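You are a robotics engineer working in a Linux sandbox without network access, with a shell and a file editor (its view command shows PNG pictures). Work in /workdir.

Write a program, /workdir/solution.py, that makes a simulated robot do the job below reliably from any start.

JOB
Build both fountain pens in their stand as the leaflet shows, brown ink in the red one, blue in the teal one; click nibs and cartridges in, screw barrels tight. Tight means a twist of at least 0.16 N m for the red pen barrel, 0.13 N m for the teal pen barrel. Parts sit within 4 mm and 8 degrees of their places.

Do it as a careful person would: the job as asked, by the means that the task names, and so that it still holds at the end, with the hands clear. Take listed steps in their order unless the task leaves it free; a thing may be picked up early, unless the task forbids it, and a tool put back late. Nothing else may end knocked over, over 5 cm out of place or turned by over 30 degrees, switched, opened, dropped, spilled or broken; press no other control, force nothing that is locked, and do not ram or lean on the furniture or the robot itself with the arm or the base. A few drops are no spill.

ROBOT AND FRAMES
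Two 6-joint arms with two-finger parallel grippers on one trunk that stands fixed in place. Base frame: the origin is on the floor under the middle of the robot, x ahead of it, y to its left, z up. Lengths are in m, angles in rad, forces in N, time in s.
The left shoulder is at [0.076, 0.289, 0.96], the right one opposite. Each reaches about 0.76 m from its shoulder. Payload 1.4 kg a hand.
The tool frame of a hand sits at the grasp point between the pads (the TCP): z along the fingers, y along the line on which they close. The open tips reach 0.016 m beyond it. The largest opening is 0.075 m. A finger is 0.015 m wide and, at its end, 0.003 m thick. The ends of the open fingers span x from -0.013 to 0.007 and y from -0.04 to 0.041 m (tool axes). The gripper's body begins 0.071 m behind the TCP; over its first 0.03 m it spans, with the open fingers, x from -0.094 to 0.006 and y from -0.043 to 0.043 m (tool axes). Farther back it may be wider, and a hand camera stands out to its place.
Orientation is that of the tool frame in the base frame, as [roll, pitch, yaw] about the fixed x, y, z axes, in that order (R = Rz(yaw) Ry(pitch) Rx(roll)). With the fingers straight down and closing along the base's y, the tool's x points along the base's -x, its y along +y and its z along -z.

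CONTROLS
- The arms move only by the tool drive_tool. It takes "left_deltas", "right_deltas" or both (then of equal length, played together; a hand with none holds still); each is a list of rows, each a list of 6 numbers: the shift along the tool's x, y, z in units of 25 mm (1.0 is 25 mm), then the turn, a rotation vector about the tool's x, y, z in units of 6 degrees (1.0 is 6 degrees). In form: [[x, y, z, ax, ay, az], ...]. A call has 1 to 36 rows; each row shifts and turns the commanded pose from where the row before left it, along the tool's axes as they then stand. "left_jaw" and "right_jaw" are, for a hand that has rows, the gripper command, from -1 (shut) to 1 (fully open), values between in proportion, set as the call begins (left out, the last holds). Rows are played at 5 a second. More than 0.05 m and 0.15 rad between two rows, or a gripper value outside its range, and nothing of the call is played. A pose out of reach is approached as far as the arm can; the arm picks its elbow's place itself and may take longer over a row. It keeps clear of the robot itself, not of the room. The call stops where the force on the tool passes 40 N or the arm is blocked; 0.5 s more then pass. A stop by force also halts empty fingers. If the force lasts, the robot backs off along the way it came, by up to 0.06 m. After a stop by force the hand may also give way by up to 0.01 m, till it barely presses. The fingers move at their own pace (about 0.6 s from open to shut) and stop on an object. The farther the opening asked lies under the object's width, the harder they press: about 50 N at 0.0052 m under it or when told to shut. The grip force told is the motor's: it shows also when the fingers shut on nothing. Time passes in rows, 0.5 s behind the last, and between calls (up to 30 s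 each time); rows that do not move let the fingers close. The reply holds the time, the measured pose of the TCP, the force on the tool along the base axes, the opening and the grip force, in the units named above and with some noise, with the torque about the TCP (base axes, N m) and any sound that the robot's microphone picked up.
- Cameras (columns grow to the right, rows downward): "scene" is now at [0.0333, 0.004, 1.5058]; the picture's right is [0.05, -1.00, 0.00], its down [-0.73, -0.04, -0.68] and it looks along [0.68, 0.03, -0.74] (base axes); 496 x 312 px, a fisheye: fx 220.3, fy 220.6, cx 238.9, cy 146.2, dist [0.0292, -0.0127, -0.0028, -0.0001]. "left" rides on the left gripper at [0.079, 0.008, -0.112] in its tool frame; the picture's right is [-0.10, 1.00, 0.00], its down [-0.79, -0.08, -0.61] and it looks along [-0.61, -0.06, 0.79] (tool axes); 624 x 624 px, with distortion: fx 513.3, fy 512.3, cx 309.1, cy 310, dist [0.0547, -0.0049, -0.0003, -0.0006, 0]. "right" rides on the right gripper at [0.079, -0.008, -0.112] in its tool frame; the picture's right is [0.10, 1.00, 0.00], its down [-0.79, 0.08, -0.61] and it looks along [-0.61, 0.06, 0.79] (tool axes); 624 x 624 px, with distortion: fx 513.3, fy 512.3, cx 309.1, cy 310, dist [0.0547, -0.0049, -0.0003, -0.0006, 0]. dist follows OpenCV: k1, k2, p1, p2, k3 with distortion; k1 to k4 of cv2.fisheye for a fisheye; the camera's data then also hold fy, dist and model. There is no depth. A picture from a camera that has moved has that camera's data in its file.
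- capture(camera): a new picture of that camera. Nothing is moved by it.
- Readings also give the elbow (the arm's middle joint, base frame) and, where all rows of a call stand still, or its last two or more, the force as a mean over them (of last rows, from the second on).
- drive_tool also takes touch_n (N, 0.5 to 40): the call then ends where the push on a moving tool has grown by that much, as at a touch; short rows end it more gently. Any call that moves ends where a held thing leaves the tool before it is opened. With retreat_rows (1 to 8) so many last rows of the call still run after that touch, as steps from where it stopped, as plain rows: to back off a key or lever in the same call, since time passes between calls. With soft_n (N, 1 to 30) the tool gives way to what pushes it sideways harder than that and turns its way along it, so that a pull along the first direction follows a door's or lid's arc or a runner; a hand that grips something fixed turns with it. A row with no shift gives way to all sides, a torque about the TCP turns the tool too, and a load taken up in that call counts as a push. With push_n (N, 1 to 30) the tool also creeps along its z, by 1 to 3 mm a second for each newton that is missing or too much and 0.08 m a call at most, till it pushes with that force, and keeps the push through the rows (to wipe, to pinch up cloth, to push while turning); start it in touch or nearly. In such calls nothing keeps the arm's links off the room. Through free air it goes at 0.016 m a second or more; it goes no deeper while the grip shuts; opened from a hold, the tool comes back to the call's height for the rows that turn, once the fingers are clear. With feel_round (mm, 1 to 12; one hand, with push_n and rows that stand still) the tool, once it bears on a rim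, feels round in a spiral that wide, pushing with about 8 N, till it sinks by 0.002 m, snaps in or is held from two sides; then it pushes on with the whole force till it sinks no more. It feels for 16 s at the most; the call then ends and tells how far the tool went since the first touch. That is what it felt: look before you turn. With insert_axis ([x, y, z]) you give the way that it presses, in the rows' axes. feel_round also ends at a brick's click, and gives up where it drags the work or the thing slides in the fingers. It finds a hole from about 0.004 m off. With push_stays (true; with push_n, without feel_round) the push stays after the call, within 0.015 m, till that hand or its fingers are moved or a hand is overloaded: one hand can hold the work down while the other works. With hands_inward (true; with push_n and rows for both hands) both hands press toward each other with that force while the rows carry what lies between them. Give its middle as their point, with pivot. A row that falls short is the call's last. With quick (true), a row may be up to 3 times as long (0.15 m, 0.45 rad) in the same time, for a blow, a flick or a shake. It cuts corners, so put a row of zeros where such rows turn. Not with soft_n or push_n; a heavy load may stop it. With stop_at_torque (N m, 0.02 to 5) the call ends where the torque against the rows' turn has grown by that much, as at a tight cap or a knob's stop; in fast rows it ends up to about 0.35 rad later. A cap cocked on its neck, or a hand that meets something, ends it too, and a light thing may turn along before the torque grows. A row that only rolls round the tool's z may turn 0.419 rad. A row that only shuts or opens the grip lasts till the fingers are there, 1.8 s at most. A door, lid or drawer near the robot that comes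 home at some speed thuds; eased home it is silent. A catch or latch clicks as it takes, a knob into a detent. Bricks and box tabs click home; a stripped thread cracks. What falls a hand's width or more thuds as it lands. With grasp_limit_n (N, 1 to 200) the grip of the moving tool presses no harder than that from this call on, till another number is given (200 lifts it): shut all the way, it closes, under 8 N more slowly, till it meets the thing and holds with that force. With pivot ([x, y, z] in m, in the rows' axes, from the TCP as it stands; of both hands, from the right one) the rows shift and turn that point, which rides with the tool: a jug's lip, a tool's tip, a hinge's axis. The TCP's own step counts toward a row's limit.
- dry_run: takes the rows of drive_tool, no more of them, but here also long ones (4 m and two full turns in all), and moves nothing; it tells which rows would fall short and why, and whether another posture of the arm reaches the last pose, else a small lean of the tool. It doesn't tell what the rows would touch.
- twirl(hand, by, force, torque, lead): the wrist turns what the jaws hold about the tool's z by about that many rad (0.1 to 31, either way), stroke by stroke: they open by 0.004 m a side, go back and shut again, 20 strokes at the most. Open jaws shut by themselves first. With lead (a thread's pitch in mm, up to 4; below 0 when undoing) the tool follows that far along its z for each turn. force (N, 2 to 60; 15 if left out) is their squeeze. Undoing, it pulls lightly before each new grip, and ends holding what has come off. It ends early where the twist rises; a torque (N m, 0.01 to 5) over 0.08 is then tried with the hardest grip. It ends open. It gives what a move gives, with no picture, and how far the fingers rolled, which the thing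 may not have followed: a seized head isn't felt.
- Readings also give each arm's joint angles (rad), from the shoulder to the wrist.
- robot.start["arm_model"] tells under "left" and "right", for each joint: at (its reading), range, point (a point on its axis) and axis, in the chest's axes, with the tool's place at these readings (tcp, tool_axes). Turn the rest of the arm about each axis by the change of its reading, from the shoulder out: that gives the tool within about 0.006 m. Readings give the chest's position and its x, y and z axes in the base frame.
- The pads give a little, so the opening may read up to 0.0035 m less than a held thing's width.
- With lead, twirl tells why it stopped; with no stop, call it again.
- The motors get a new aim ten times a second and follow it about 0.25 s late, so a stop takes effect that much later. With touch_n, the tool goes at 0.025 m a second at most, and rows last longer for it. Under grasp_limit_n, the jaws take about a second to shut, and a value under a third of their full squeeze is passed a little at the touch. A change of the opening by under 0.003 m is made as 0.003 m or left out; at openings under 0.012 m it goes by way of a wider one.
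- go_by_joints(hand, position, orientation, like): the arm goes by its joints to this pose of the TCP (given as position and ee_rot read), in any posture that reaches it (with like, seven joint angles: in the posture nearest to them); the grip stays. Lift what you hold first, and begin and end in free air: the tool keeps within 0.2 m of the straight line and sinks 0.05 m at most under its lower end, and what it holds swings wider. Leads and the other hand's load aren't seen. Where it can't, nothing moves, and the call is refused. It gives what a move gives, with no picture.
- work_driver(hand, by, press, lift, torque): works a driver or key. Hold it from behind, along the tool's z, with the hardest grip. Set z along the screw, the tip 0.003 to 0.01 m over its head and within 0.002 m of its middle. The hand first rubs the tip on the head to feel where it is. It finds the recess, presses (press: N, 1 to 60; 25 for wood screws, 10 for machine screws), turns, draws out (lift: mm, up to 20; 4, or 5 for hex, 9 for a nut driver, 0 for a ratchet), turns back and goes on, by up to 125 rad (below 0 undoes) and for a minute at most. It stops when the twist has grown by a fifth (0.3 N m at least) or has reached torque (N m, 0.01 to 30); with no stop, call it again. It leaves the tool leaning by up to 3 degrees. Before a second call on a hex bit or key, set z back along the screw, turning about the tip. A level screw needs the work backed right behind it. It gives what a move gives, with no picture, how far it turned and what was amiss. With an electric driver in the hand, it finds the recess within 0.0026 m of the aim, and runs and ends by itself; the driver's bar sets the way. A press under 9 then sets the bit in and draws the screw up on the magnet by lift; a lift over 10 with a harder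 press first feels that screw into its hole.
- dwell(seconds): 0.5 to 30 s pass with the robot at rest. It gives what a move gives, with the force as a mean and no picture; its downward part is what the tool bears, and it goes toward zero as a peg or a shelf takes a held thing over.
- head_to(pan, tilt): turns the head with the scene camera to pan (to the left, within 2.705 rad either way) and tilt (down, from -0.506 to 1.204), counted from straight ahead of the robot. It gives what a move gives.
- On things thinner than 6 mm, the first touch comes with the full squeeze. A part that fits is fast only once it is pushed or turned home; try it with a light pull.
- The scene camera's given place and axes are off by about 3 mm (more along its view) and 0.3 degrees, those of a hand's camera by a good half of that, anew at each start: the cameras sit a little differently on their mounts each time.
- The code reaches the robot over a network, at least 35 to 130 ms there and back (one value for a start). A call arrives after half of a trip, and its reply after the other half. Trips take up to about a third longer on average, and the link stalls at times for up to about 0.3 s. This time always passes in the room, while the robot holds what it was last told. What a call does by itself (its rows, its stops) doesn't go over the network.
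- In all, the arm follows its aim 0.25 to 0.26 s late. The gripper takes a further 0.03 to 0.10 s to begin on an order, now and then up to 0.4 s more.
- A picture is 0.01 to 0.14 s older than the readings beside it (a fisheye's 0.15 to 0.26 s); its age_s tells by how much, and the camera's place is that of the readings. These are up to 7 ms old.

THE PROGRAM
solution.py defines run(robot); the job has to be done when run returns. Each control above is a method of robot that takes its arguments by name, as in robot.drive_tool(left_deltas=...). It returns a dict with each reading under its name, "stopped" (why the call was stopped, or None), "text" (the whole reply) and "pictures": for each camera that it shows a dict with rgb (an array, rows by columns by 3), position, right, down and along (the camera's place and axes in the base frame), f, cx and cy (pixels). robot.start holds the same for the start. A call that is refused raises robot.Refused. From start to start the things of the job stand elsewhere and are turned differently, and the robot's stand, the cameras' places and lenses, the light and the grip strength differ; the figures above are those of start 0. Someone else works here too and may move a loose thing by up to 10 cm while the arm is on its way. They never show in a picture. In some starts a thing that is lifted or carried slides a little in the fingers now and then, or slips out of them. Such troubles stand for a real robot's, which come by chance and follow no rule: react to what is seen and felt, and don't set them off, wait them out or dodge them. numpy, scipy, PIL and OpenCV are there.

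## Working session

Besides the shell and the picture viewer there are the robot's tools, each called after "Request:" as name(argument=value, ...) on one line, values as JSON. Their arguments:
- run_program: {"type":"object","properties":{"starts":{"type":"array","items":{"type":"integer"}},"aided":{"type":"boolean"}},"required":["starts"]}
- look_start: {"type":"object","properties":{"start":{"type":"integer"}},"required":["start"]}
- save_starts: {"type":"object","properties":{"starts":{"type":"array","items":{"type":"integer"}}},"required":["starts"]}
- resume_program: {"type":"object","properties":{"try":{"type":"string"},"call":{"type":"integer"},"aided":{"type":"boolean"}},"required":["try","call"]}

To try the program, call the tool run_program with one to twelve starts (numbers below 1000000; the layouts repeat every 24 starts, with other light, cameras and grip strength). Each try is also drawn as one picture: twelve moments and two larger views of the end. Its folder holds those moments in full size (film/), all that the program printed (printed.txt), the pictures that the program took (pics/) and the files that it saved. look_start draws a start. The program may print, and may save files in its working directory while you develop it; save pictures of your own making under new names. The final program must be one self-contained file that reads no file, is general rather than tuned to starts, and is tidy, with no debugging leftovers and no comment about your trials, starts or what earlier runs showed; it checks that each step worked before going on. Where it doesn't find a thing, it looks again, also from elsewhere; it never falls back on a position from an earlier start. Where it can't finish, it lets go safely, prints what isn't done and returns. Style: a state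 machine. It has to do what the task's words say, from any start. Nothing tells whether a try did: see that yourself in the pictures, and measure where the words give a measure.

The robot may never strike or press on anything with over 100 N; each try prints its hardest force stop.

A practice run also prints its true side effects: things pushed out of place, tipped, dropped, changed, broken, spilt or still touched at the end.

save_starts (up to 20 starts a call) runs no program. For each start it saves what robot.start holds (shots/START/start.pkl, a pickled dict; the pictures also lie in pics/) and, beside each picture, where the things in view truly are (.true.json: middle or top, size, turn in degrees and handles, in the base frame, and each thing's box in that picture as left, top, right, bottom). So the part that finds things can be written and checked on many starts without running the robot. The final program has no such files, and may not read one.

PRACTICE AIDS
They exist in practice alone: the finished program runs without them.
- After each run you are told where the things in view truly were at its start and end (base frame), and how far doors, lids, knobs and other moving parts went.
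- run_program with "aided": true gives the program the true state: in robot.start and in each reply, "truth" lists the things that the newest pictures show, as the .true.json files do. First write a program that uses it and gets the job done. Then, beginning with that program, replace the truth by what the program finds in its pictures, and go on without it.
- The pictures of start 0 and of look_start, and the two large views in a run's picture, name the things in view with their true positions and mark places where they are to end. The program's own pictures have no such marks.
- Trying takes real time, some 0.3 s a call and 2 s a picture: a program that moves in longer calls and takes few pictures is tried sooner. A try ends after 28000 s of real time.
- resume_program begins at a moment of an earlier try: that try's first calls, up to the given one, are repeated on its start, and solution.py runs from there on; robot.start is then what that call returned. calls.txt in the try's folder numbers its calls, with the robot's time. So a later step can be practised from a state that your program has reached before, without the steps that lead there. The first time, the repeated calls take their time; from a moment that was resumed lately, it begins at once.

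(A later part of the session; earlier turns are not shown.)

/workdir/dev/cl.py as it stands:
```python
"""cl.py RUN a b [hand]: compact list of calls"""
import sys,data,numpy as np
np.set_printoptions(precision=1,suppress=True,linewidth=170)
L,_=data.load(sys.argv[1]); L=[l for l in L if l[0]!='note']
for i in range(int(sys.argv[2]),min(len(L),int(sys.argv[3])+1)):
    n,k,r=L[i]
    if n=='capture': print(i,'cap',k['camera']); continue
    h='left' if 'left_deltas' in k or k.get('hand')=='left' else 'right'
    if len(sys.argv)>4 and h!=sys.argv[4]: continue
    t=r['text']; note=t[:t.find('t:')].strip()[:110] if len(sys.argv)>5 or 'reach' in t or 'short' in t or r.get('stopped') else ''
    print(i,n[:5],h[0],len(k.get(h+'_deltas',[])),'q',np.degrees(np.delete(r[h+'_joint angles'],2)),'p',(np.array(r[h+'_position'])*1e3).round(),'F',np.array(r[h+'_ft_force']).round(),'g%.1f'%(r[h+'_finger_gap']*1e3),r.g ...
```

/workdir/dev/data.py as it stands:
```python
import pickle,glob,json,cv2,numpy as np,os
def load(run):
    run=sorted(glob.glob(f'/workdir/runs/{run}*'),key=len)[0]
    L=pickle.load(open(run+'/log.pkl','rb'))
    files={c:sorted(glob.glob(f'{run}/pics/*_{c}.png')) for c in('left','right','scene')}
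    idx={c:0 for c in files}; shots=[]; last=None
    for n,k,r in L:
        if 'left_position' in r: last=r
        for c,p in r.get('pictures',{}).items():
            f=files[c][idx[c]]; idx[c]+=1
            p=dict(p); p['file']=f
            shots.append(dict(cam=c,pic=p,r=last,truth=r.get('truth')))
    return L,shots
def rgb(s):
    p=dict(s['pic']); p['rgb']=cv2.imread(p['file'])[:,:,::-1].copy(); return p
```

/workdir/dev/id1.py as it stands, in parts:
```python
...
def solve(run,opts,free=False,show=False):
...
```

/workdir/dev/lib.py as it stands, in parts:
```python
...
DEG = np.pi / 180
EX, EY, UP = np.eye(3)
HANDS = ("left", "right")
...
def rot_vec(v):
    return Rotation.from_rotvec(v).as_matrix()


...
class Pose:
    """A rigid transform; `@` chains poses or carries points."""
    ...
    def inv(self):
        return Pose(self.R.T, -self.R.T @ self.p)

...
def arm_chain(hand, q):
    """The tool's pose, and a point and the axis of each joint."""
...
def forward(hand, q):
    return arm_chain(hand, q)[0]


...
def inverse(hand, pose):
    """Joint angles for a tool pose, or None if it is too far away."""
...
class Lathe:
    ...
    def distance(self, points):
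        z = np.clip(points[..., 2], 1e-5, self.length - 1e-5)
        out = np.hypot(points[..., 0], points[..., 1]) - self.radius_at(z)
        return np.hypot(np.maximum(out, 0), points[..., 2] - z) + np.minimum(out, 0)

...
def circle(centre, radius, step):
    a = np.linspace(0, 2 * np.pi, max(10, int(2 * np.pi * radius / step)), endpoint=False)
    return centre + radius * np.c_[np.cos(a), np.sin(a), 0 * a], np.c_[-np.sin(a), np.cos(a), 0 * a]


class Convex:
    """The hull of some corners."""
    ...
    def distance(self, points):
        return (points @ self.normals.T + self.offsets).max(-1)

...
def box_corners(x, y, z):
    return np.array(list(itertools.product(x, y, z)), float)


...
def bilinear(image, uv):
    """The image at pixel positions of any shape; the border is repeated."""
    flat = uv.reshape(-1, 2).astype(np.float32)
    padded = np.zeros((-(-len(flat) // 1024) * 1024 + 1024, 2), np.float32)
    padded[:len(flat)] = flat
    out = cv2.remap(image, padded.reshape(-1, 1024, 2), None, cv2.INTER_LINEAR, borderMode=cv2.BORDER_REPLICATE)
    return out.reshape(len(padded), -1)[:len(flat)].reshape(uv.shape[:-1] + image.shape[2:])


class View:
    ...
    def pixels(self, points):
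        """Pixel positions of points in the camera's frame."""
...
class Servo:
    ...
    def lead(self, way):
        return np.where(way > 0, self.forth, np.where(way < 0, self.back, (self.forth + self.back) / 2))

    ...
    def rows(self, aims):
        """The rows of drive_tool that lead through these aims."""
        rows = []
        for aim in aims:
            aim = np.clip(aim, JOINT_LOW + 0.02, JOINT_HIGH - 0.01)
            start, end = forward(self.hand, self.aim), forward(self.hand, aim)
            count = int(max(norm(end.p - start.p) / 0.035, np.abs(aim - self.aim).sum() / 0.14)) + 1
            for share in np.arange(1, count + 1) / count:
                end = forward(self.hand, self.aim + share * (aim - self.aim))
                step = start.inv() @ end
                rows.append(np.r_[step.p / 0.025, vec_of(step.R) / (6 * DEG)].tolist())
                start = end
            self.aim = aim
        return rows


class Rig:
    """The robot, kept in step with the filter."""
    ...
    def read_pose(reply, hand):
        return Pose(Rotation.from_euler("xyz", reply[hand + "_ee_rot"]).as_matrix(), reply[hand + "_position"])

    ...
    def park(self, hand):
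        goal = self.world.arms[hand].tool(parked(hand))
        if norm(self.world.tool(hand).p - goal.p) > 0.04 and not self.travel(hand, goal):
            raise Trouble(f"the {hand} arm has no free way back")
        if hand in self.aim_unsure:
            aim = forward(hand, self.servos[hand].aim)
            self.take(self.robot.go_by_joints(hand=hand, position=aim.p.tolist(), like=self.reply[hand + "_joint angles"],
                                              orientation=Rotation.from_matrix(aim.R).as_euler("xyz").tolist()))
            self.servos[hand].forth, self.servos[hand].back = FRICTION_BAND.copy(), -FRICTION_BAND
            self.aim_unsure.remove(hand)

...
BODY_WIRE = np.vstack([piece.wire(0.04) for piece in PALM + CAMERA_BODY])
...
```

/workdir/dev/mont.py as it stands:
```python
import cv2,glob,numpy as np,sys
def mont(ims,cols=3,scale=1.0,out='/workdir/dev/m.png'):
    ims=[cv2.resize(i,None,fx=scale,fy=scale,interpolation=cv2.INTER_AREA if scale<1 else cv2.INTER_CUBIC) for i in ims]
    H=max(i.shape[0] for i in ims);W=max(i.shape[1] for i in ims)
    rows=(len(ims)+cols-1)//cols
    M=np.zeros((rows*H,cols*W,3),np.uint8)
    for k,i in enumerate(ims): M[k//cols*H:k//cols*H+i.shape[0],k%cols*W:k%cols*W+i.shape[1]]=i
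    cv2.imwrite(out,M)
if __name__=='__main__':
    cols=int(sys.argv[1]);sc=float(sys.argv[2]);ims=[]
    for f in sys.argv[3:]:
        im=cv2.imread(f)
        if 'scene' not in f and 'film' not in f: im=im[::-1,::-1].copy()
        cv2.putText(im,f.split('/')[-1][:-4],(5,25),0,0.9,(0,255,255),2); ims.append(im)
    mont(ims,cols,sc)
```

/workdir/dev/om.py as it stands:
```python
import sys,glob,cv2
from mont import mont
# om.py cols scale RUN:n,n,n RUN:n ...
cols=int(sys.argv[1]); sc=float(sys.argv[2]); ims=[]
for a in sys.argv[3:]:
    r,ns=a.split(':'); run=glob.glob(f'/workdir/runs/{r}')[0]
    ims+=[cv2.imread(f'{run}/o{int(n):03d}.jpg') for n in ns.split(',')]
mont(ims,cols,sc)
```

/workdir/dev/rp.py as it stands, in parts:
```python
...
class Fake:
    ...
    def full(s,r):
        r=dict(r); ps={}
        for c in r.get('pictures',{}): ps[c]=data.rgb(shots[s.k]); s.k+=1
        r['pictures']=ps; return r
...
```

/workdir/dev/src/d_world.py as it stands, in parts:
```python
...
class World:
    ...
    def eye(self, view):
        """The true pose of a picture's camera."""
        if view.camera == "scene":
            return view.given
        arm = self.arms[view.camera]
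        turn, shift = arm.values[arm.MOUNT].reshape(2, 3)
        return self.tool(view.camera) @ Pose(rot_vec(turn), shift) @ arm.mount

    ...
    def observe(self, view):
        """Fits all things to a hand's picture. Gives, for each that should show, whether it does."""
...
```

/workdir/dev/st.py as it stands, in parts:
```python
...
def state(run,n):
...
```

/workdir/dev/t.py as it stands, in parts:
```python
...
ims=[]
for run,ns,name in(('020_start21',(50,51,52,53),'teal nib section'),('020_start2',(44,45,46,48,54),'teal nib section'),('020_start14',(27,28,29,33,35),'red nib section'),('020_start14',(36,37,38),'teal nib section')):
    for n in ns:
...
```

```bash
cd /workdir/dev; python3 - <<'E'
import data,numpy as np
from lib import *
np.set_printoptions(precision=1,suppress=True,linewidth=170)
L,_=data.load('020_start14'); L=[l for l in L if l[0]!='note']
for i in(208,213,216,219): print(i,L[i][2]['text'][:200].replace('\n',' | '))
# integrate the command
cmd=None
for i,(n,k,r) in enumerate(L[:233]):
    if n=='go_by_joints' and k['hand']=='left': cmd=Pose(Rotation.from_euler('xyz',k['orientation']).as_matrix(),k['position'])
    if n=='drive_tool' and 'left_deltas' in k and cmd is not None:
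        for row in k['left_deltas']: cmd=cmd@Pose(rot_vec(np.array(row[3:])*6*DEG),np.array(row[:3])*.025)
        if i>=205: print(i,'aim',inverse('left',cmd)/DEG,'lead',inverse('left',cmd)/DEG-np.degrees(np.delete(r['left_joint angles'],2)))
E
grep -n "^2[01][0-9]" ../runs/020_start14/calls.txt | sed -n 8,20p | cut -c1-200
```

```text
208 t: 494.2 | left_position: [0.3015, 0.0998, 0.8884] | left_ee_rot: [3.027, -0.929, 0.403] | left_ft_force: [-2.6, -0.9, 2.7] | left_torque: [0.06, -0.03, 0.05] | left_finger_gap: 0.0144 | left_grasp_force: 51.9 | le
213 t: 506.1 | left_position: [0.3001, 0.1021, 0.8813] | left_ee_rot: [3.019, -0.967, 0.421] | left_ft_force: [1.0, -0.1, 2.9] | left_torque: [0.11, 0.13, -0.03] | left_finger_gap: 0.0144 | left_grasp_force: 51.9 | lef
216 t: 508.6 | left_position: [0.2999, 0.1011, 0.8801] | left_ee_rot: [3.04, -0.962, 0.393] | left_ft_force: [1.2, 0.6, 1.9] | left_torque: [-0.06, -0.05, 0.03] | left_finger_gap: 0.0144 | left_grasp_force: 52.5 | left
219 t: 513.0 | left_position: [0.2965, 0.1027, 0.8672] | left_ee_rot: [-2.917, -0.868, 0.028] | left_ft_force: [-0.2, -1.5, -1.4] | left_torque: [-0.11, -0.08, 0.03] | left_finger_gap: 0.0144 | left_grasp_force: 51.8
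205 aim [ -0.3  23.6 119.1   2.1  90.2  -5.4] lead [ 0.3 -1.9 -1.   1.   0.4  0.4]
207 aim [ 52.1  -9.5 121.8  59.1 126.5 -56.1] lead [ 0.4 -1.2  0.8  1.3  1.6 -1.5]
208 aim [ 69.6  15.3 138.9  19.1 142.6 -94.4] lead [-0.6  0.8  0.7 -1.5 -0.6 -1.1]
213 aim [ 73.8  24.6 137.6  14.7 153.1 -85.2] lead [ 2.9  7.5 -1.3 -4.1  7.6  6.3]
216 aim [ 76.6  29.3 137.6  13.6 156.8 -82.9] lead [ 5.7 12.1 -1.3 -4.9 11.8  9.6]
217 aim [ 79.1  33.9 137.6  12.8 160.6 -80.7] lead [ 8.3 16.8 -1.6 -7.1 17.3 15. ]
218 aim [ 81.8  38.4 137.6  11.6 165.3 -77.3] lead [ 11.4  21.3  -1.4 -10.5  24.3  23.6]
219 aim [ 84.8  43.2 141.9   7.1 170.8 -73.9] lead [ 14.5  26.1   2.8 -15.1  29.9  29. ]
220 aim [ 87.2  51.3 138.2  -1.1 177.1 -68.2] lead [ 16.9  34.2  -0.9 -23.2  36.2  34.7]
223 aim [ 91.4  56.3 143.4 -11.2 177.4 -64.6] lead [ 21.3  41.8   1.3 -33.7  36.6  49.8]
224 aim [ 94.3  61.3 143.4 -14.9 177.4 -56.5] lead [ 24.3  46.9   0.9 -37.5  36.6  58. ]
225 aim [ 97.3  66.2 143.4 -26.5 177.4 -29.4] lead [ 27.6  51.9   1.1 -49.   36.6  83.3]
226 aim [100.5  71.3 143.4 -29.7 177.4 -21.6] lead [ 30.8  56.8   1.7 -52.2  36.6  93.1]
227 aim [103.2  87.4 138.  -38.6 177.4 -12.2] lead [ 33.4  72.9  -3.6 -61.1  36.6 102.5]
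229 aim [103.6  80.7 137.8 -30.5 177.4 -11.2] lead [ 33.8  66.2  -3.8 -53.   36.6 103.5]
232 aim [105.3  78.2 146.1 -38.  177.4 -13.4] lead [ 35.5  63.7   4.6 -60.8  36.6 101.3]
207:207 487.4 s drive_tool
208:208 494.2 s drive_tool
209:209 494.3 s capture
210:210 503.0 s drive_tool
211:211 504.2 s drive_tool
212:212 504.3 s capture
213:213 506.1 s drive_tool
214:214 506.2 s capture
215:215 506.8 s capture
216:216 508.6 s drive_tool
217:217 510.0 s drive_tool
218:218 512.0 s drive_tool
219:219 513.0 s drive_tool
```

```bash
cd /workdir/dev; cat > t.py <<'E'
from st import *
from mont import mont
def draw(v,eye,flip,z0,z1,x1):
    im=np.clip(v.image[:,:,::-1],0,255).astype(np.uint8).copy(); k=2 if v.fisheye else 1; im=cv2.resize(im,None,fx=k,fy=k)
    for x,z,c in((x1,z1,(0,255,0)),(x1,z0,(0,255,255)),(x1-.2,z1,(0,0,255))):
        P=np.array([[x,y,z] for y in np.arange(-.5,.51,.02)]); Q=eye.inv()@P
        for u in v.pixels(Q[Q[:,2]>.02]): cv2.circle(im,tuple(np.round((u+.5)*k-.5).astype(int)),1,c,-1)
    return im[::-1,::-1].copy() if flip else im
w,b,v=state('020_start14',43); w.observe(v)
a=draw(v,w.eye(v),1,.86,.89,.16); c=draw(b.overview,b.overview.given,0,.86,.89,.16)
cv2.imwrite('m.png',np.hstack([a,c]))
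E
python3 t.py
```

```text
(no output)
```

View /workdir/dev/m.png

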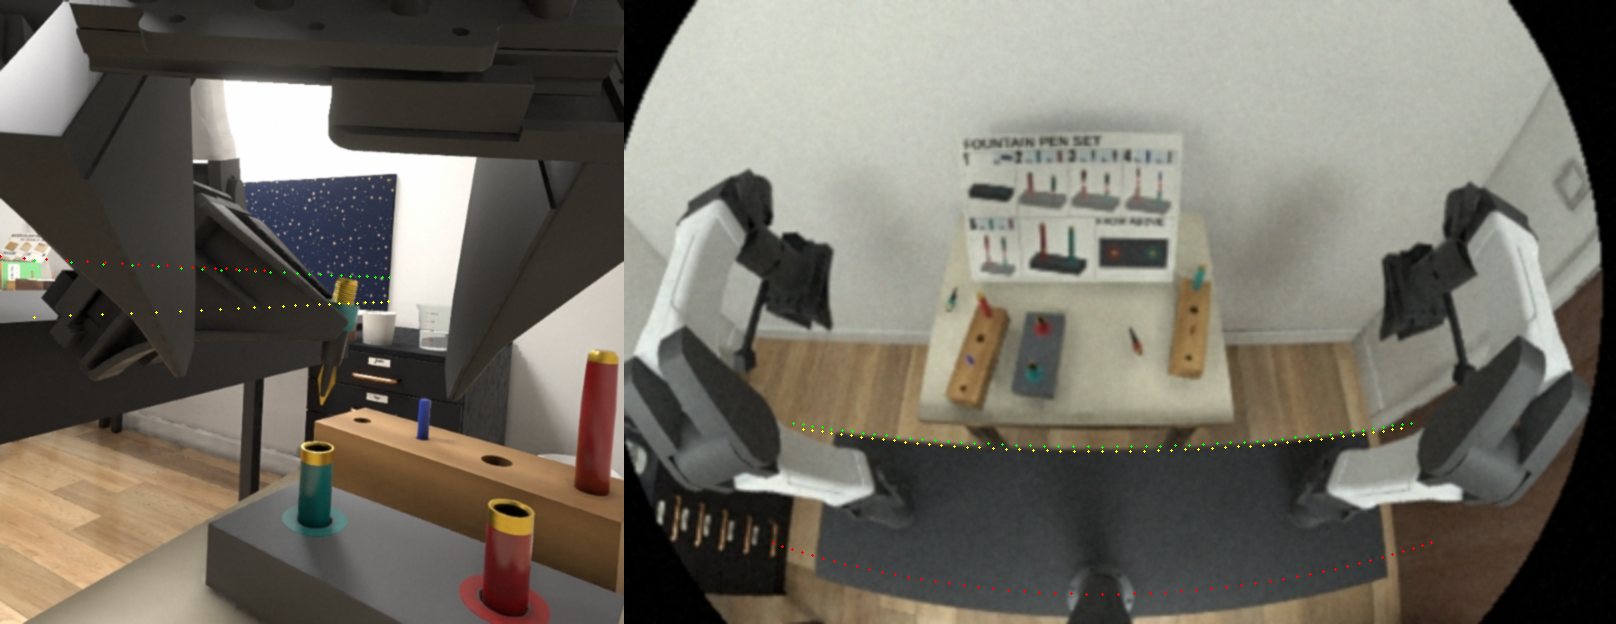

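```bash
cd /workdir/dev; cat > t.py <<'E'
from st import *
PL=Convex(box_corners((-.1,.16),(-.5,.5),(.78,.86)))
for run in('020_start14','020_start2','020_start21','020_start0'):
  L,_=data.load(run); L=[l for l in L if l[0]!='note']; cmd={}; last=0
  for i,(n,k,r) in enumerate(L):
    if n=='go_by_joints': cmd[k['hand']]=Pose(Rotation.from_euler('xyz',k['orientation']).as_matrix(),k['position'])
    for h in HANDS:
      if n=='drive_tool' and h+'_deltas' in k and h in cmd:
        for row in k[h+'_deltas']: cmd[h]=cmd[h]@Pose(rot_vec(np.array(row[3:])*6*DEG),np.array(row[:3])*.025)
        q=np.delete(r[h+'_joint angles'],2); a=inverse(h,cmd[h]); lead=(a-q)/DEG if a is not None else np.full(6,99)
        d=PL.distance(forward(h,q)@BODY_WIRE).min(); da=PL.distance(cmd[h]@BODY_WIRE).min()
        if (d<.07 or np.abs(lead).max()>3) and not(run=='020_start14' and i>222): print(run,i,h[0],'dist %.0f aim %.0f'%(d*1e3,da*1e3),'lead',lead.round(1),np.round(r[h+'_ft_force']))
E
python3 t.py | cut -c1-150
```

```text
020_start14 7 l dist 43 aim 38 lead [ 0.7  0.8  0.6 -1.1  0.9  1.2] [1. 1. 3.]
020_start14 9 l dist 43 aim 38 lead [ 0.5  0.8  0.6 -1.2  0.7  0.6] [0. 2. 2.]
020_start14 11 l dist 51 aim 60 lead [-0.3  1.3 -1.2 -1.3 -0.7 -0.6] [-5.  2.  2.]
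020_start14 13 l dist 52 aim 60 lead [-0.6  1.2 -1.2 -0.9 -0.6 -0.5] [-5.  0.  2.]
020_start14 14 l dist 53 aim 60 lead [-0.5  1.  -1.1 -0.9 -0.6 -0.5] [-5.  1.  2.]
020_start14 15 l dist 54 aim 60 lead [-0.5  0.6 -0.7 -0.9 -0.7 -0.9] [-5.  0.  2.]
020_start14 16 l dist 54 aim 60 lead [-0.5  0.6 -0.7 -0.9 -0.6 -0.9] [-4. -0.  1.]
020_start14 17 l dist 62 aim 71 lead [-0.4 -1.3 -1.3  1.2 -0.7 -0.7] [ 1. -1. -5.]
020_start14 36 l dist 56 aim 55 lead [ 0.5 -1.7  1.1  0.9  0.9  1. ] [ 6. -2. -1.]
020_start14 54 r dist 25 aim 19 lead [ 0.3  1.2 -1.1  1.3  1.3  0.8] [-3. -9.  1.]
020_start14 56 l dist 51 aim 44 lead [ 0.6  0.7  0.5 -1.  -1.2 -1. ] [-0.  2.  2.]
020_start14 57 l dist 53 aim 55 lead [ 0.5  0.7  0.8 -1.3 -1.  -0.8] [-1.  1.  2.]
020_start14 59 r dist 14 aim 7 lead [-0.3  1.3  0.4 -1.2 -1.   0.7] [-1. -1.  3.]
020_start14 62 r dist 14 aim 12 lead [-0.3  1.3 -1.4 -1.  -1.   0.5] [-4. -6.  0.]
020_start14 63 r dist 12 aim 10 lead [-0.5  1.7  0.8 -1.4 -1.2 -1. ] [-1.  2.  3.]
020_start14 66 r dist 9 aim 14 lead [-0.5  1.6  0.6 -1.2  1.2 -0.9] [-1.  0.  2.]
020_start14 67 r dist 9 aim 3 lead [-0.6  1.6  0.8 -1.5 -1.2 -1. ] [-1.  1.  3.]
020_start14 69 r dist 8 aim 10 lead [-0.1 -0.  -0.2 -0.3  0.  -0.1] [-1.  1.  1.]
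020_start14 70 r dist 8 aim 10 lead [-0.1 -0.  -0.2 -0.3  0.  -0.1] [-0.  2.  0.]
020_start14 71 r dist 27 aim 45 lead [ 0.4 -2.2 -1.1  1.4  0.8  0.9] [ 0. -1. -5.]
020_start14 77 l dist 21 aim 20 lead [-0.1  1.5 -1.3 -0.8 -0.1 -0. ] [-4.  7.  0.]
020_start14 80 l dist 23 aim 24 lead [ 0.1 -0.2 -0.2 -0.1  0.3  0.1] [-0.  1. -0.]
020_start14 81 l dist 23 aim 24 lead [ 0.1 -0.2 -0.2 -0.1  0.3  0.1] [-0.  0. -1.]
020_start14 82 l dist 35 aim 53 lead [ 0.5 -2.2 -1.   0.8  0.8  0.6] [ 1.  1. -3.]
020_start14 88 l dist 42 aim 44 lead [ 0.3  1.2 -0.6 -1.4  0.7  0.8] [-4.  8.  1.]
020_start14 91 l dist 43 aim 43 lead [ 0.  -0.   0.1 -0.2  0.1  0.2] [-1.  0.  0.]
020_start14 92 l dist 43 aim 43 lead [ 0.  -0.   0.1 -0.2  0.1  0.2] [-0.  1.  0.]
020_start14 93 l dist 41 aim 61 lead [ 0.5 -2.5 -0.7  0.9  0.7  0.8] [ 1.  0. -4.]
020_start14 99 l dist 30 aim 33 lead [ 0.3  1.6 -1.  -1.3  0.9  1. ] [-4.  8.  1.]
020_start14 102 l dist 32 aim 31 lead [ 0.1  0.2  0.  -0.2  0.1  0.1] [ 0. -2.  1.]
020_start14 103 l dist 32 aim 31 lead [ 0.1  0.2  0.  -0.2  0.1  0.1] [ 1. -1. -1.]
020_start14 104 l dist 29 aim 45 lead [ 0.7 -2.3 -1.1  1.3  0.7  1. ] [ 2.  0. -3.]
020_start14 110 l dist 29 aim 32 lead [ 0.3  1.5 -1.  -1.2  1.1  0.8] [-3.  8.  2.]
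020_start14 113 l dist 31 aim 30 lead [ 0.2  0.2  0.  -0.2  0.2  0. ] [-1.  2. -0.]
020_start14 114 l dist 31 aim 30 lead [ 0.2  0.2  0.  -0.2  0.2  0. ] [-0.  2.  0.]
020_start14 115 l dist 26 aim 45 lead [ 0.6 -2.3 -0.9  1.   0.9  0.8] [ 1. -0. -3.]
020_start14 121 l dist 21 aim 23 lead [ 0.5  1.6 -1.5 -0.5  1.2  1.3] [-3.  8.  1.]
020_start14 124 l dist 23 aim 22 lead [ 0.2  0.1 -0.2  0.1  0.2  0.1] [-1.  5.  1.]
020_start14 125 l dist 23 aim 22 lead [ 0.2  0.1 -0.2  0.1  0.2  0.1] [-1.  3. -1.]
020_start14 126 l dist 18 aim 29 lead [ 0.7 -2.1 -0.8  1.3  0.9  1.2] [ 2. -1. -3.]
020_start14 132 l dist 18 aim 20 lead [ 0.3  1.3 -0.8 -1.1  1.   1. ] [-2.  8.  0.]
020_start14 135 l dist 19 aim 19 lead [ 0.   0.  -0.1  0.   0.2  0.1] [-2.  4.  0.]
020_start14 136 l dist 19 aim 19 lead [ 0.   0.  -0.1  0.   0.2  0.1] [-1.  3.  0.]
020_start14 137 l dist 14 aim 28 lead [ 0.5 -2.5 -0.6  0.9  0.9  0.7] [ 2.  1. -4.]
020_start14 143 l dist 43 aim 46 lead [ 0.2  1.  -0.3 -1.4  0.8  0.6] [-4.  8.  1.]
020_start14 146 l dist 45 aim 45 lead [-0.1 -0.2  0.3 -0.   0.  -0.1] [ 0. -1. -0.]
020_start14 147 l dist 45 aim 45 lead [-0.1 -0.2  0.3 -0.   0.  -0.1] [-0.  0.  1.]
020_start14 148 l dist 43 aim 62 lead [ 0.6 -2.7 -0.4  0.7  0.8  0.9] [ 2. -1. -3.]
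020_start14 154 l dist 45 aim 46 lead [ 0.5  1.5 -0.6 -1.3  1.2  1. ] [-4.  7.  1.]
020_start14 157 l dist 47 aim 45 lead [ 0.1  0.1  0.2  0.1  0.1 -0.1] [-0.  1.  0.]
020_start14 158 l dist 47 aim 45 lead [ 0.1  0.1  0.2  0.1  0.1 -0.1] [-2.  2. -0.]
020_start14 159 l dist 43 aim 64 lead [ 0.4 -2.6 -0.7  1.   0.6  0.5] [ 1.  0. -4.]
020_start14 165 l dist 39 aim 42 lead [ 0.2  1.1 -0.8 -1.3  0.9  0.6] [-4.  7.  1.]
020_start14 168 l dist 41 aim 41 lead [ 0.  -0.  -0.1  0.   0.1 -0.1] [-0. -0.  0.]
020_start14 169 l dist 41 aim 41 lead [ 0.  -0.  -0.1  0.   0.1 -0.1] [ 0. -0.  0.]
020_start14 170 l dist 41 aim 60 lead [ 0.6 -2.4 -0.7  1.   0.8  0.7] [ 2. -1. -3.]
020_start14 208 l dist 8 aim 9 lead [-0.6  0.8  0.7 -1.5 -0.6 -1.1] [-3. -1.  3.]
020_start14 213 l dist 7 aim -14 lead [ 2.9  7.5 -1.3 -4.1  7.6  6.3] [ 1. -0.  3.]
020_start14 216 l dist 7 aim -28 lead [ 5.7 12.1 -1.3 -4.9 11.8  9.6] [1. 1. 2.]
020_start14 217 l dist 4 aim -37 lead [ 8.3 16.8 -1.6 -7.1 17.3 15. ] [0. 2. 0.]
020_start14 218 l dist 1 aim -38 lead [ 11.4  21.3  -1.4 -10.5  24.3  23.6] [-0.  0. -0.]
020_start14 219 l dist 2 aim -35 lead [ 14.5  26.1   2.8 -15.1  29.9  29. ] [-0. -2. -1.]
020_start14 220 l dist 2 aim -39 lead [ 16.9  34.2  -0.9 -23.2  36.2  34.7] [-0. -1. -0.]
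020_start2 57 r dist 68 aim 74 lead [ 0.3  1.5 -0.9 -1.2  1.2  1. ] [-4. -4.  2.]
020_start2 61 r dist 64 aim 63 lead [ 0.4  1.   0.9 -1.8  1.   0.6] [1. 1. 1.]
020_start2 64 r dist 65 aim 65 lead [ 0.5 -1.7  0.6 -1.3  1.   0.5] [ 5.  2. -2.]
020_start2 65 r dist 64 aim 62 lead [ 0.4  1.4  0.6 -1.3  0.9  0.4] [ 0. -1.  3.]
020_start2 66 r dist 64 aim 59 lead [ 0.6  1.3  0.7 -1.2 -0.6 -0.7] [ 1. -0.  2.]
020_start2 69 r dist 64 aim 62 lead [ 0.6 -2.1  0.6 -1.1 -0.5  0.9] [ 5.  3. -2.]
020_start2 70 r dist 64 aim 61 lead [ 0.5  1.4  0.7 -1.4  1.  -0.6] [0. 0. 4.]
020_start2 72 r dist 64 aim 65 lead [ 0.2 -0.6 -0.  -0.2  0.3 -0.1] [-1. -3. -1.]
020_start2 73 r dist 64 aim 65 lead [ 0.2 -0.6 -0.  -0.1  0.3 -0.1] [-0. -0. -1.]
020_start2 74 r dist 57 aim 51 lead [ 0.5 -1.9  1.   1.5  1.1  0.6] [ 6.  4. -2.]
020_start2 79 l dist 70 aim 73 lead [-0.5  1.3 -0.9 -1.5  1.1 -1. ] [-3.  4.  2.]
020_start2 133 r dist 194 aim 187 lead [ 0.2  3.7  3.  -1.5  0.9 -0.6] [ 1. -0. 12.]
020_start2 258 r dist 168 aim 157 lead [-0.3  4.   2.9  0.3 -2.4  0.3] [-2. -1. 12.]
020_start2 259 r dist 168 aim 153 lead [-0.3  5.1  3.7  0.8 -2.8  0.3] [-3. -1. 16.]
020_start2 260 r dist 167 aim 149 lead [-0.3  5.7  4.1  1.2 -2.9  0.3] [-1.  0. 18.]
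020_start2 342 l dist 298 aim 300 lead [-0.1  1.5 -3.   1.   0.1  0. ] [-4.  1.  1.]
020_start2 343 l dist 298 aim 300 lead [-0.1  1.5 -3.   1.   0.1  0. ] [-2.  1.  0.]
020_start2 352 l dist 298 aim 299 lead [ 0.1  3.2 -2.1  0.1 -1.3  1. ] [-1.  1.  2.]
020_start2 355 l dist 296 aim 300 lead [-0.2  1.9 -3.5  1.1 -0.1  0.1] [-4.  2.  2.]
020_start2 356 l dist 296 aim 300 lead [-0.2  1.9 -3.5  1.1 -0.1  0.1] [-4.  0.  1.]
020_start21 128 l dist 156 aim 149 lead [-0.2  4.   2.1 -0.6 -0.6 -0.6] [-1.  1. 11.]
020_start21 129 l dist 156 aim 146 lead [-0.2  5.1  2.8 -0.5 -0.4 -0.6] [-1.  0. 15.]
020_start21 130 l dist 156 aim 143 lead [-0.1  5.9  3.3 -0.3 -0.2 -0.6] [ 2. -1. 19.]
020_start21 136 l dist 33 aim 33 lead [ 0.2 -1.9  1.2 -1.4  1.   0.7] [ 5. -4. -1.]
020_start21 138 l dist 34 aim 41 lead [-0.5  1.1 -1.2 -1.1 -1.1 -0.6] [-5.  4.  2.]
020_start21 140 l dist 38 aim 47 lead [-0.6 -1.7 -0.8 -1.1 -1.  -0.5] [-1. -2. -3.]
020_start21 141 l dist 38 aim 44 lead [-0.7  1.1 -0.8 -1.  -0.9 -0.9] [-4.  2.  2.]
020_start21 142 l dist 45 aim 53 lead [-0.4  1.2 -1.1 -1.2  0.7 -0.8] [-5.  3.  2.]
020_start21 144 l dist 44 aim 49 lead [ 0.1  1.  -0.9 -1.   0.7 -0.8] [-4.  3.  2.]
020_start21 145 l dist 43 aim 46 lead [ 0.1 -1.8 -0.9  0.7 -1.1 -0.7] [-1.  2. -4.]
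020_start21 146 l dist 45 aim 52 lead [-0.4  1.6 -0.6 -2.3  0.7  0.8] [-4.  3.  6.]
020_start21 147 l dist 46 aim 52 lead [-0.4  1.5 -0.6 -1.9  0.7  0.6] [-5.  5.  3.]
020_start21 148 l dist 47 aim 52 lead [-0.3 -1.9 -1.   1.1  0.7  0.8] [-0.  1. -4.]
020_start21 163 r dist 58 aim 53 lead [ 0.3  0.7  0.9 -1.4 -0.9  0.9] [1. 0. 4.]
020_start21 166 r dist 59 aim 60 lead [ 0.1 -0.6 -0.2 -0.  -0.2  0.1] [-0.  0. -1.]
020_start21 167 r dist 59 aim 60 lead [ 0.1 -0.6 -0.1 -0.  -0.2  0.1] [ 1.  0. -1.]
020_start21 168 r dist 45 aim 43 lead [-0.5 -1.7  0.9  1.4 -0.9 -0.7] [ 3.  4. -2.]
020_start21 172 r dist 58 aim 54 lead [ 0.3  1.   0.6 -1.4 -0.8  0.9] [ 1. -0.  2.]
020_start21 173 r dist 53 aim 49 lead [ 0.3  1.   0.4 -0.9 -0.8  0.9] [ 2. -1.  3.]
020_start21 176 r dist 54 aim 56 lead [ 0.1 -0.4 -0.5  0.3 -0.1  0. ] [-1. -0. -0.]
020_start21 177 r dist 54 aim 56 lead [ 0.1 -0.3 -0.5  0.3 -0.1  0. ] [-0. -0. -1.]
020_start21 178 r dist 42 aim 44 lead [-0.5 -1.7  0.7  1.7 -0.9 -0.7] [ 3.  5. -2.]
020_start21 183 l dist 55 aim 57 lead [ 0.2  0.9 -0.3 -1.4  1.3 -1. ] [-4.  9.  1.]
020_start21 185 l dist 59 aim 61 lead [-0.6  1.2  1.6 -1.5  1.1 -1.1] [-0. -1.  2.]
020_start21 187 l dist 61 aim 66 lead [-0.5  1.4 -0.7 -0.9  1.  -0.7] [-4.  5.  2.]
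020_start21 188 l dist 60 aim 62 lead [-0.5 -1.8  1.  -0.7 -1.  -0.7] [ 4. -8. -1.]
020_start21 189 l dist 60 aim 66 lead [-0.5 -1.8 -0.8 -0.8 -1.  -0.7] [-1.  1. -3.]
020_start21 190 l dist 60 aim 57 lead [-0.5  1.5  0.9 -1.   1.1 -0.8] [-1. -1.  2.]
020_start21 192 l dist 60 aim 60 lead [-0.4  1.5 -0.8 -0.8 -1.2 -0.7] [-5.  8.  2.]
020_start21 193 l dist 59 aim 53 lead [ 0.1  1.3 -0.6 -1.   1.2  0.8] [-3.  7.  2.]
020_start21 194 l dist 58 aim 50 lead [ 0.4  1.2 -0.6 -0.8  1.3  0.9] [-1.  5.  2.]
020_start21 195 l dist 56 aim 56 lead [-0.4  1.9  1.1 -1.3 -1.4 -1. ] [-1. -4.  6.]
020_start21 196 l dist 56 aim 56 lead [-0.4  1.9  1.1 -1.6 -1.2 -0.7] [-0. -3.  6.]
020_start21 197 l dist 64 aim 71 lead [-0.3 -2.6 -0.5  0.6 -0.9 -0.6] [ 0.  1. -4.]
```

```bash
cd /workdir/dev; python3 cl.py 020_start2 267 281 | cut -c1-120; python3 cl.py 020_start2 337 341 left | cut -c1-120;  sed -n '/call 266/,/call 281/p;/call 323/,/call 340/p' ../runs/020_start2/printed.txt | grep look | cut -c1-120; python3 om.py 4 0.55 020_start2:71,72,73,84
```

```text
267 drive r 36 q [-21.2  -3.4 102.2  73.3  87.6 -20.3] p [ 288. -397. 1001.] F [ 5. -2.  3.] g23.0  
268 drive r 4 q [-25.8  -7.4 105.5  73.9  85.5 -27.8] p [ 266. -408. 1002.] F [ 5. -1.  1.] g23.0  
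269 drive l 36 q [19.3 42.8 67.6 62.9 90.5 18.1] p [468. 144. 880.] F [-9.  4. -1.] g39.8  
270 drive l 24 q [ 21.2  47.2  61.7  70.1 120.3  76.7] p [505. 178. 878.] F [-9.  6. -1.] g39.8  
271 cap left
272 drive l 7 q [ 20.1  54.3  55.4  68.3 120.2  74.2] p [528. 179. 848.] F [-11.   5.  -1.] g31.6  
273 cap left
274 drive l 3 q [ 19.7  54.5  54.7  68.3 120.1  73.5] p [531. 181. 850.] F [-7.  2. -0.] g31.6  
275 drive l 4 q [ 19.7  54.2  55.2  67.9 120.   74.6] p [532. 181. 850.] F [ 7. -4. -1.] g31.6  
276 drive l 4 q [ 19.6  54.1  55.8  67.8 120.   73.9] p [530. 182. 849.] F [ 9. -5.  0.] g31.6  
277 drive l 6 q [ 18.2  55.4  58.6  63.7 120.1  72.3] p [532. 194. 826.] F [-0. -2.  2.] g31.6  
278 cap left
279 drive l 4 q [ 18.2  55.4  58.6  63.7 119.9  73.2] p [532. 193. 825.] F [-0.  0.  3.] g31.6  
280 drive l 4 q [ 18.2  55.7  58.1  63.8 119.9  72. ] p [533. 193. 825.] F [-8.  3. -0.] g31.6  
281 drive l 4 q [ 18.2  55.5  57.4  63.6 119.7  72.5] p [538. 192. 830.] F [ 3. -1. -3.] g31.6  
338 drive l 36 q [ 0.9 43.2 58.7 78.8 62.2 38.1] p [474. 192. 952.] F [-9.  1. -2.] g28.0  
339 drive l 25 q [22.  78.7 25.3 81.5 45.  88.7] p [482. -31. 851.] F [2. 0. 2.] g28.0  
340 cap left
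  look 68 l d [1.5 0.1 1.1] redbar:88 hol:86 blucar:96
  look 69 l d [0.5 0.5 1.1] redbar:77 hol:76
  look 70 l d [ 1.6 -0.   1.7] redbar:72 hol:82
  look 84 l d [-1.1  0.7 -2.5] sta:14 redbar:8 teacap:10 rednib:0 redcap:23
  look 85 r d [-2.2  1.4  0.5] redbar:77 teacap:97 hol:100 teanib:72 sta:100 rednib:95 blucar:100
  look 86 l d [ 0.3 -0.2  0.4] sta:93 redbar:74 teacap:56 redcap:78 rednib:86
```

View /workdir/dev/m.png

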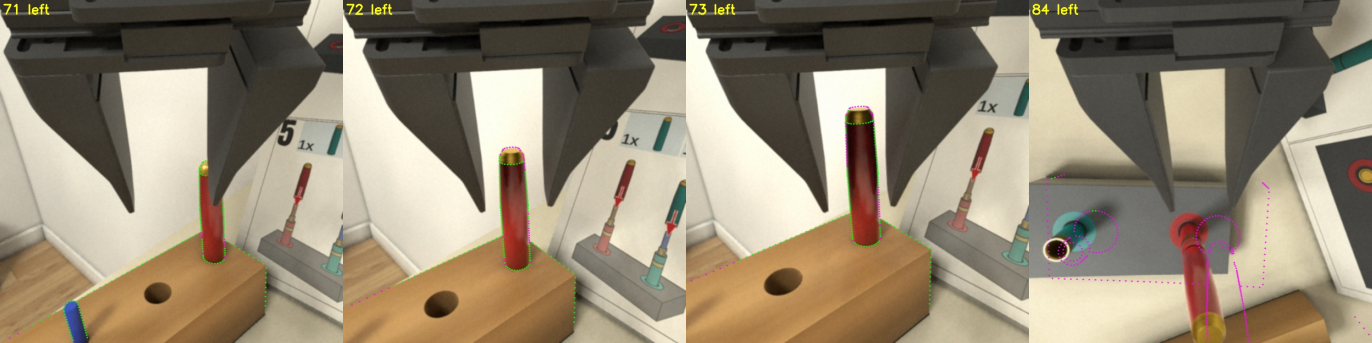

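```bash
cd /workdir/dev; cat > fr.py <<'E'
from st import *
import sys
def lever(h,q):
    tool,pts,ax=arm_chain(h,q); m=[((pts[1]+pts[2])/2,1.47,1),((pts[2]+pts[3])/2,.98,2),(pts[4],.47,3),(pts[4],.4,4),(tool@[-.04,0,-.1],.75,5)]
    return np.array([sum(9.81*k*(np.cross(ax[j],p-pts[j])@-UP) for p,k,i in m if i>=j) for j in range(6)])
def rows(run):
  L,_=data.load(run); L=[l for l in L if l[0]!='note']; cmd={}; out=[]; Q={}
  for i,(n,k,r) in enumerate(L):
    if n=='go_by_joints': cmd[k['hand']]=Pose(Rotation.from_euler('xyz',k['orientation']).as_matrix(),k['position'])
    for h in HANDS:
      if n=='drive_tool' and h+'_deltas' in k and h in cmd:
        aims=[inverse(h,cmd[h])]
        for row in k[h+'_deltas']: cmd[h]=cmd[h]@Pose(rot_vec(np.array(row[3:])*6*DEG),np.array(row[:3])*.025); aims.append(inverse(h,cmd[h]))
        q=inverse(h,Rig.read_pose(r,h))
        if any(a is None for a in aims) or q is None or r['stopped']: cmd.pop(h); continue
        if h in Q and not any(k[h+'_deltas'][-1]) and abs(r[h+'_ft_force'][2])<6.5:
            d=np.diff(aims,axis=0); last=np.array([next((x for x in d[::-1,j] if abs(x)>1e-4),0) for j in range(6)])
            out.append(dict(h=h,i=i,q=q,dq=q-Q[h],lead=aims[-1]-q,last=last,g=lever(h,q),n=len(d),held=r[h+'_grasp_force']>5))
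      if h+'_position' in r: Q[h]=inverse(h,Rig.read_pose(r,h))
  return out
if __name__=='__main__':
 for run in sys.argv[1:]:
  R=rows(run)
  for h in HANDS:
    s=''
    for j in range(6):
        X=[r for r in R if r['h']==h and r['dq'][j]*np.sign(r['last'][j])>.15*DEG and abs(r['lead'][j])<5*DEG]
        y=np.array([r['lead'][j] for r in X])/DEG; sg=np.array([np.sign(r['last'][j]) for r in X]); g=np.array([r['g'][j] for r in X])
        res=[]
        for A in(np.c_[sg,sg*0+1],np.c_[sg,sg*0+1,g,sg*abs(g)]):
            c=np.linalg.solve(A.T@A+1e-3*np.eye(A.shape[1]),A.T@y); res.append(1.48*np.median(abs(y-A@c)))
        s+=' j%d %s %.2f>%.2f'%(j,c.round(2) if j in(1,2,3) else c[:1].round(2),*res)
    print(run[4:],h[0],s)
E
python3 fr.py 020_start2 020_start21 020_start14
```

```text
start2 l  j0 [0.34] 0.18>0.18 j1 [ 0.83 -0.12  0.03  0.05] 0.51>0.48 j2 [-1.02 -0.8   0.08  0.32] 0.81>0.78 j3 [ 0.46 -0.03  0.02  1.37] 0.79>0.87 j4 [0.99] 0.16>0.16 j5 [0.92] 0.18>0.17
start2 r  j0 [0.49] 0.15>0.15 j1 [ 0.72  0.12 -0.06  0.08] 0.45>0.33 j2 [ 0.85 -1.38  0.27  0.03] 0.38>0.31 j3 [ 1.22 -0.07 -0.05  0.54] 0.25>0.30 j4 [0.45] 0.38>0.36 j5 [0.64] 0.18>0.18
start21 l  j0 [0.36] 0.13>0.13 j1 [ 0.95 -0.09 -0.01  0.05] 0.26>0.21 j2 [ 1.35  0.43 -0.09 -0.08] 0.35>0.28 j3 [ 0.94 -0.17 -0.03  0.22] 0.32>0.28 j4 [1.01] 0.19>0.18 j5 [0.79] 0.15>0.15
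start21 r  j0 [0.39] 0.14>0.14 j1 [ 0.22 -0.08 -0.04  0.16] 0.26>0.18 j2 [-0.41  0.47 -0.12  0.3 ] 0.22>0.23 j3 [ 1.3   0.03 -0.1   0.06] 0.25>0.24 j4 [0.89] 0.10>0.11 j5 [0.8] 0.13>0.13
start14 l  j0 [0.48] 0.29>0.29 j1 [ 0.75 -0.03 -0.02  0.08] 0.40>0.22 j2 [ 0.86  0.24 -0.07 -0.02] 0.35>0.34 j3 [ 1.41 -0.26  0.17 -0.46] 0.29>0.31 j4 [0.86] 0.17>0.16 j5 [0.81] 0.27>0.30
start14 r  j0 [0.44] 0.22>0.22 j1 [ 0.71  0.17 -0.05  0.1 ] 0.29>0.21 j2 [ 0.08 -0.32  0.03  0.15] 0.29>0.25 j3 [ 1.05 -0.02 -0.21  0.45] 0.31>0.30 j4 [1.15] 0.26>0.05 j5 [0.85] 0.19>0.19
```

```bash
cd /workdir/dev; cat > t.py <<'E'
from fr import *
runs=('020_start2','020_start21','020_start14','020_start0'); R={r:rows(r) for r in runs}
def simple(h,q):
    tool,pts,ax=arm_chain(h,q); return np.cross(ax,pts[4]-pts)@-UP
for j in range(6):
    X=[(k*2+HANDS.index(r['h']),r) for k,run in enumerate(runs) for r in R[run] if r['dq'][j]*np.sign(r['last'][j])>.1*DEG and abs(r['lead'][j])<4*DEG and r['q'][2]>35*DEG]
    y=np.array([r['lead'][j] for _,r in X])/DEG; sg=np.array([np.sign(r['last'][j]) for _,r in X]); g=np.array([r['g'][j] for _,r in X]); E=np.eye(8)[[k for k,_ in X]]
    lv=np.array([simple(r['h'],r['q'])[j] for _,r in X]); big=np.array([abs(r['dq'][j])>2*DEG for _,r in X])
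    for name,B in(('none',np.zeros((len(y),0))),('g',np.c_[g,sg*abs(g)]),('lv',np.c_[lv,sg*abs(lv)]),('lv,big',np.c_[lv,sg*abs(lv),sg*big])):
        if j in(0,4,5) and name in('g','lv'): continue
        A=np.c_[E*sg[:,None],E,B]; wt=np.ones(len(y))
        for _ in range(8):
            c=np.linalg.solve(A.T@(A*wt[:,None])+1e-4*np.eye(A.shape[1]),A.T@(y*wt)); e=y-A@c; wt=1/(1+(e/.4)**2)
        print(j,name,len(y),'band',c[:8].round(2),'bias sd %.2f'%c[8:16].std(),c[16:].round(2),'res %.2f big %.2f small %.2f'%tuple(1.48*np.median(abs(x)) for x in(e,e[big],e[~big])))
E
python3 t.py
```

```text
0 none 283 band [0.36 0.5  0.36 0.41 0.43 0.42 0.33 0.25] bias sd 0.06 [] res 0.17 big 0.14 small 0.19
0 lv,big 283 band [0.32 0.44 0.34 0.38 0.39 0.37 0.3  0.24] bias sd 0.05 [0.   0.   0.07] res 0.17 big 0.14 small 0.20
1 none 376 band [1.49 1.33 1.49 1.62 1.28 1.54 1.55 1.78] bias sd 0.16 [] res 0.33 big 0.34 small 0.33
1 g 376 band [0.44 0.46 0.47 0.54 0.49 0.54 0.49 0.35] bias sd 0.15 [-0.04  0.12] res 0.20 big 0.19 small 0.22
1 lv 376 band [0.12 0.12 0.17 0.26 0.17 0.22 0.15 0.04] bias sd 0.16 [-1.35  3.83] res 0.21 big 0.20 small 0.21
1 lv,big 376 band [0.16 0.16 0.21 0.29 0.2  0.25 0.19 0.07] bias sd 0.16 [-1.34  3.79 -0.03] res 0.20 big 0.20 small 0.21
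2 none 326 band [0.99 1.06 1.02 0.98 0.79 0.92 1.18 1.04] bias sd 0.12 [] res 0.36 big 0.30 small 0.45
2 g 326 band [ 0.06  0.11  0.17  0.12 -0.15 -0.02  0.2   0.04] bias sd 0.10 [-0.17  0.18] res 0.33 big 0.31 small 0.37
2 lv 326 band [ 0.07  0.13  0.19  0.14 -0.14  0.    0.23  0.07] bias sd 0.10 [-3.27  3.68] res 0.34 big 0.31 small 0.37
2 lv,big 326 band [ 0.15  0.21  0.28  0.22 -0.07  0.12  0.33  0.18] bias sd 0.10 [-3.18  3.02  0.11] res 0.34 big 0.30 small 0.41
3 none 307 band [1.32 1.51 1.07 1.38 1.16 1.32 1.13 1.66] bias sd 0.06 [] res 0.29 big 0.27 small 0.60
3 g 307 band [1.24 1.44 0.95 1.24 1.06 1.25 0.99 1.48] bias sd 0.06 [0.02 0.19] res 0.30 big 0.27 small 0.51
3 lv 307 band [1.24 1.43 0.95 1.24 1.06 1.25 0.99 1.48] bias sd 0.06 [0.45 4.23] res 0.30 big 0.27 small 0.51
3 lv,big 307 band [1.16 1.35 0.87 1.16 0.97 1.19 0.92 1.4 ] bias sd 0.06 [0.67 4.01 0.1 ] res 0.31 big 0.27 small 0.48
4 none 320 band [1.13 0.91 1.05 0.91 0.84 1.13 0.93 0.95] bias sd 0.05 [] res 0.20 big 0.19 small 0.21
4 lv,big 320 band [1.08 0.82 1.01 0.86 0.76 1.07 0.86 0.93] bias sd 0.06 [0.   0.   0.14] res 0.19 big 0.20 small 0.19
5 none 318 band [0.93 0.62 0.79 0.86 0.87 0.81 0.77 0.72] bias sd 0.05 [] res 0.20 big 0.22 small 0.18
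5 lv,big 318 band [0.89 0.55 0.76 0.82 0.8  0.76 0.74 0.7 ] bias sd 0.05 [0.  0.  0.1] res 0.20 big 0.22 small 0.19
```

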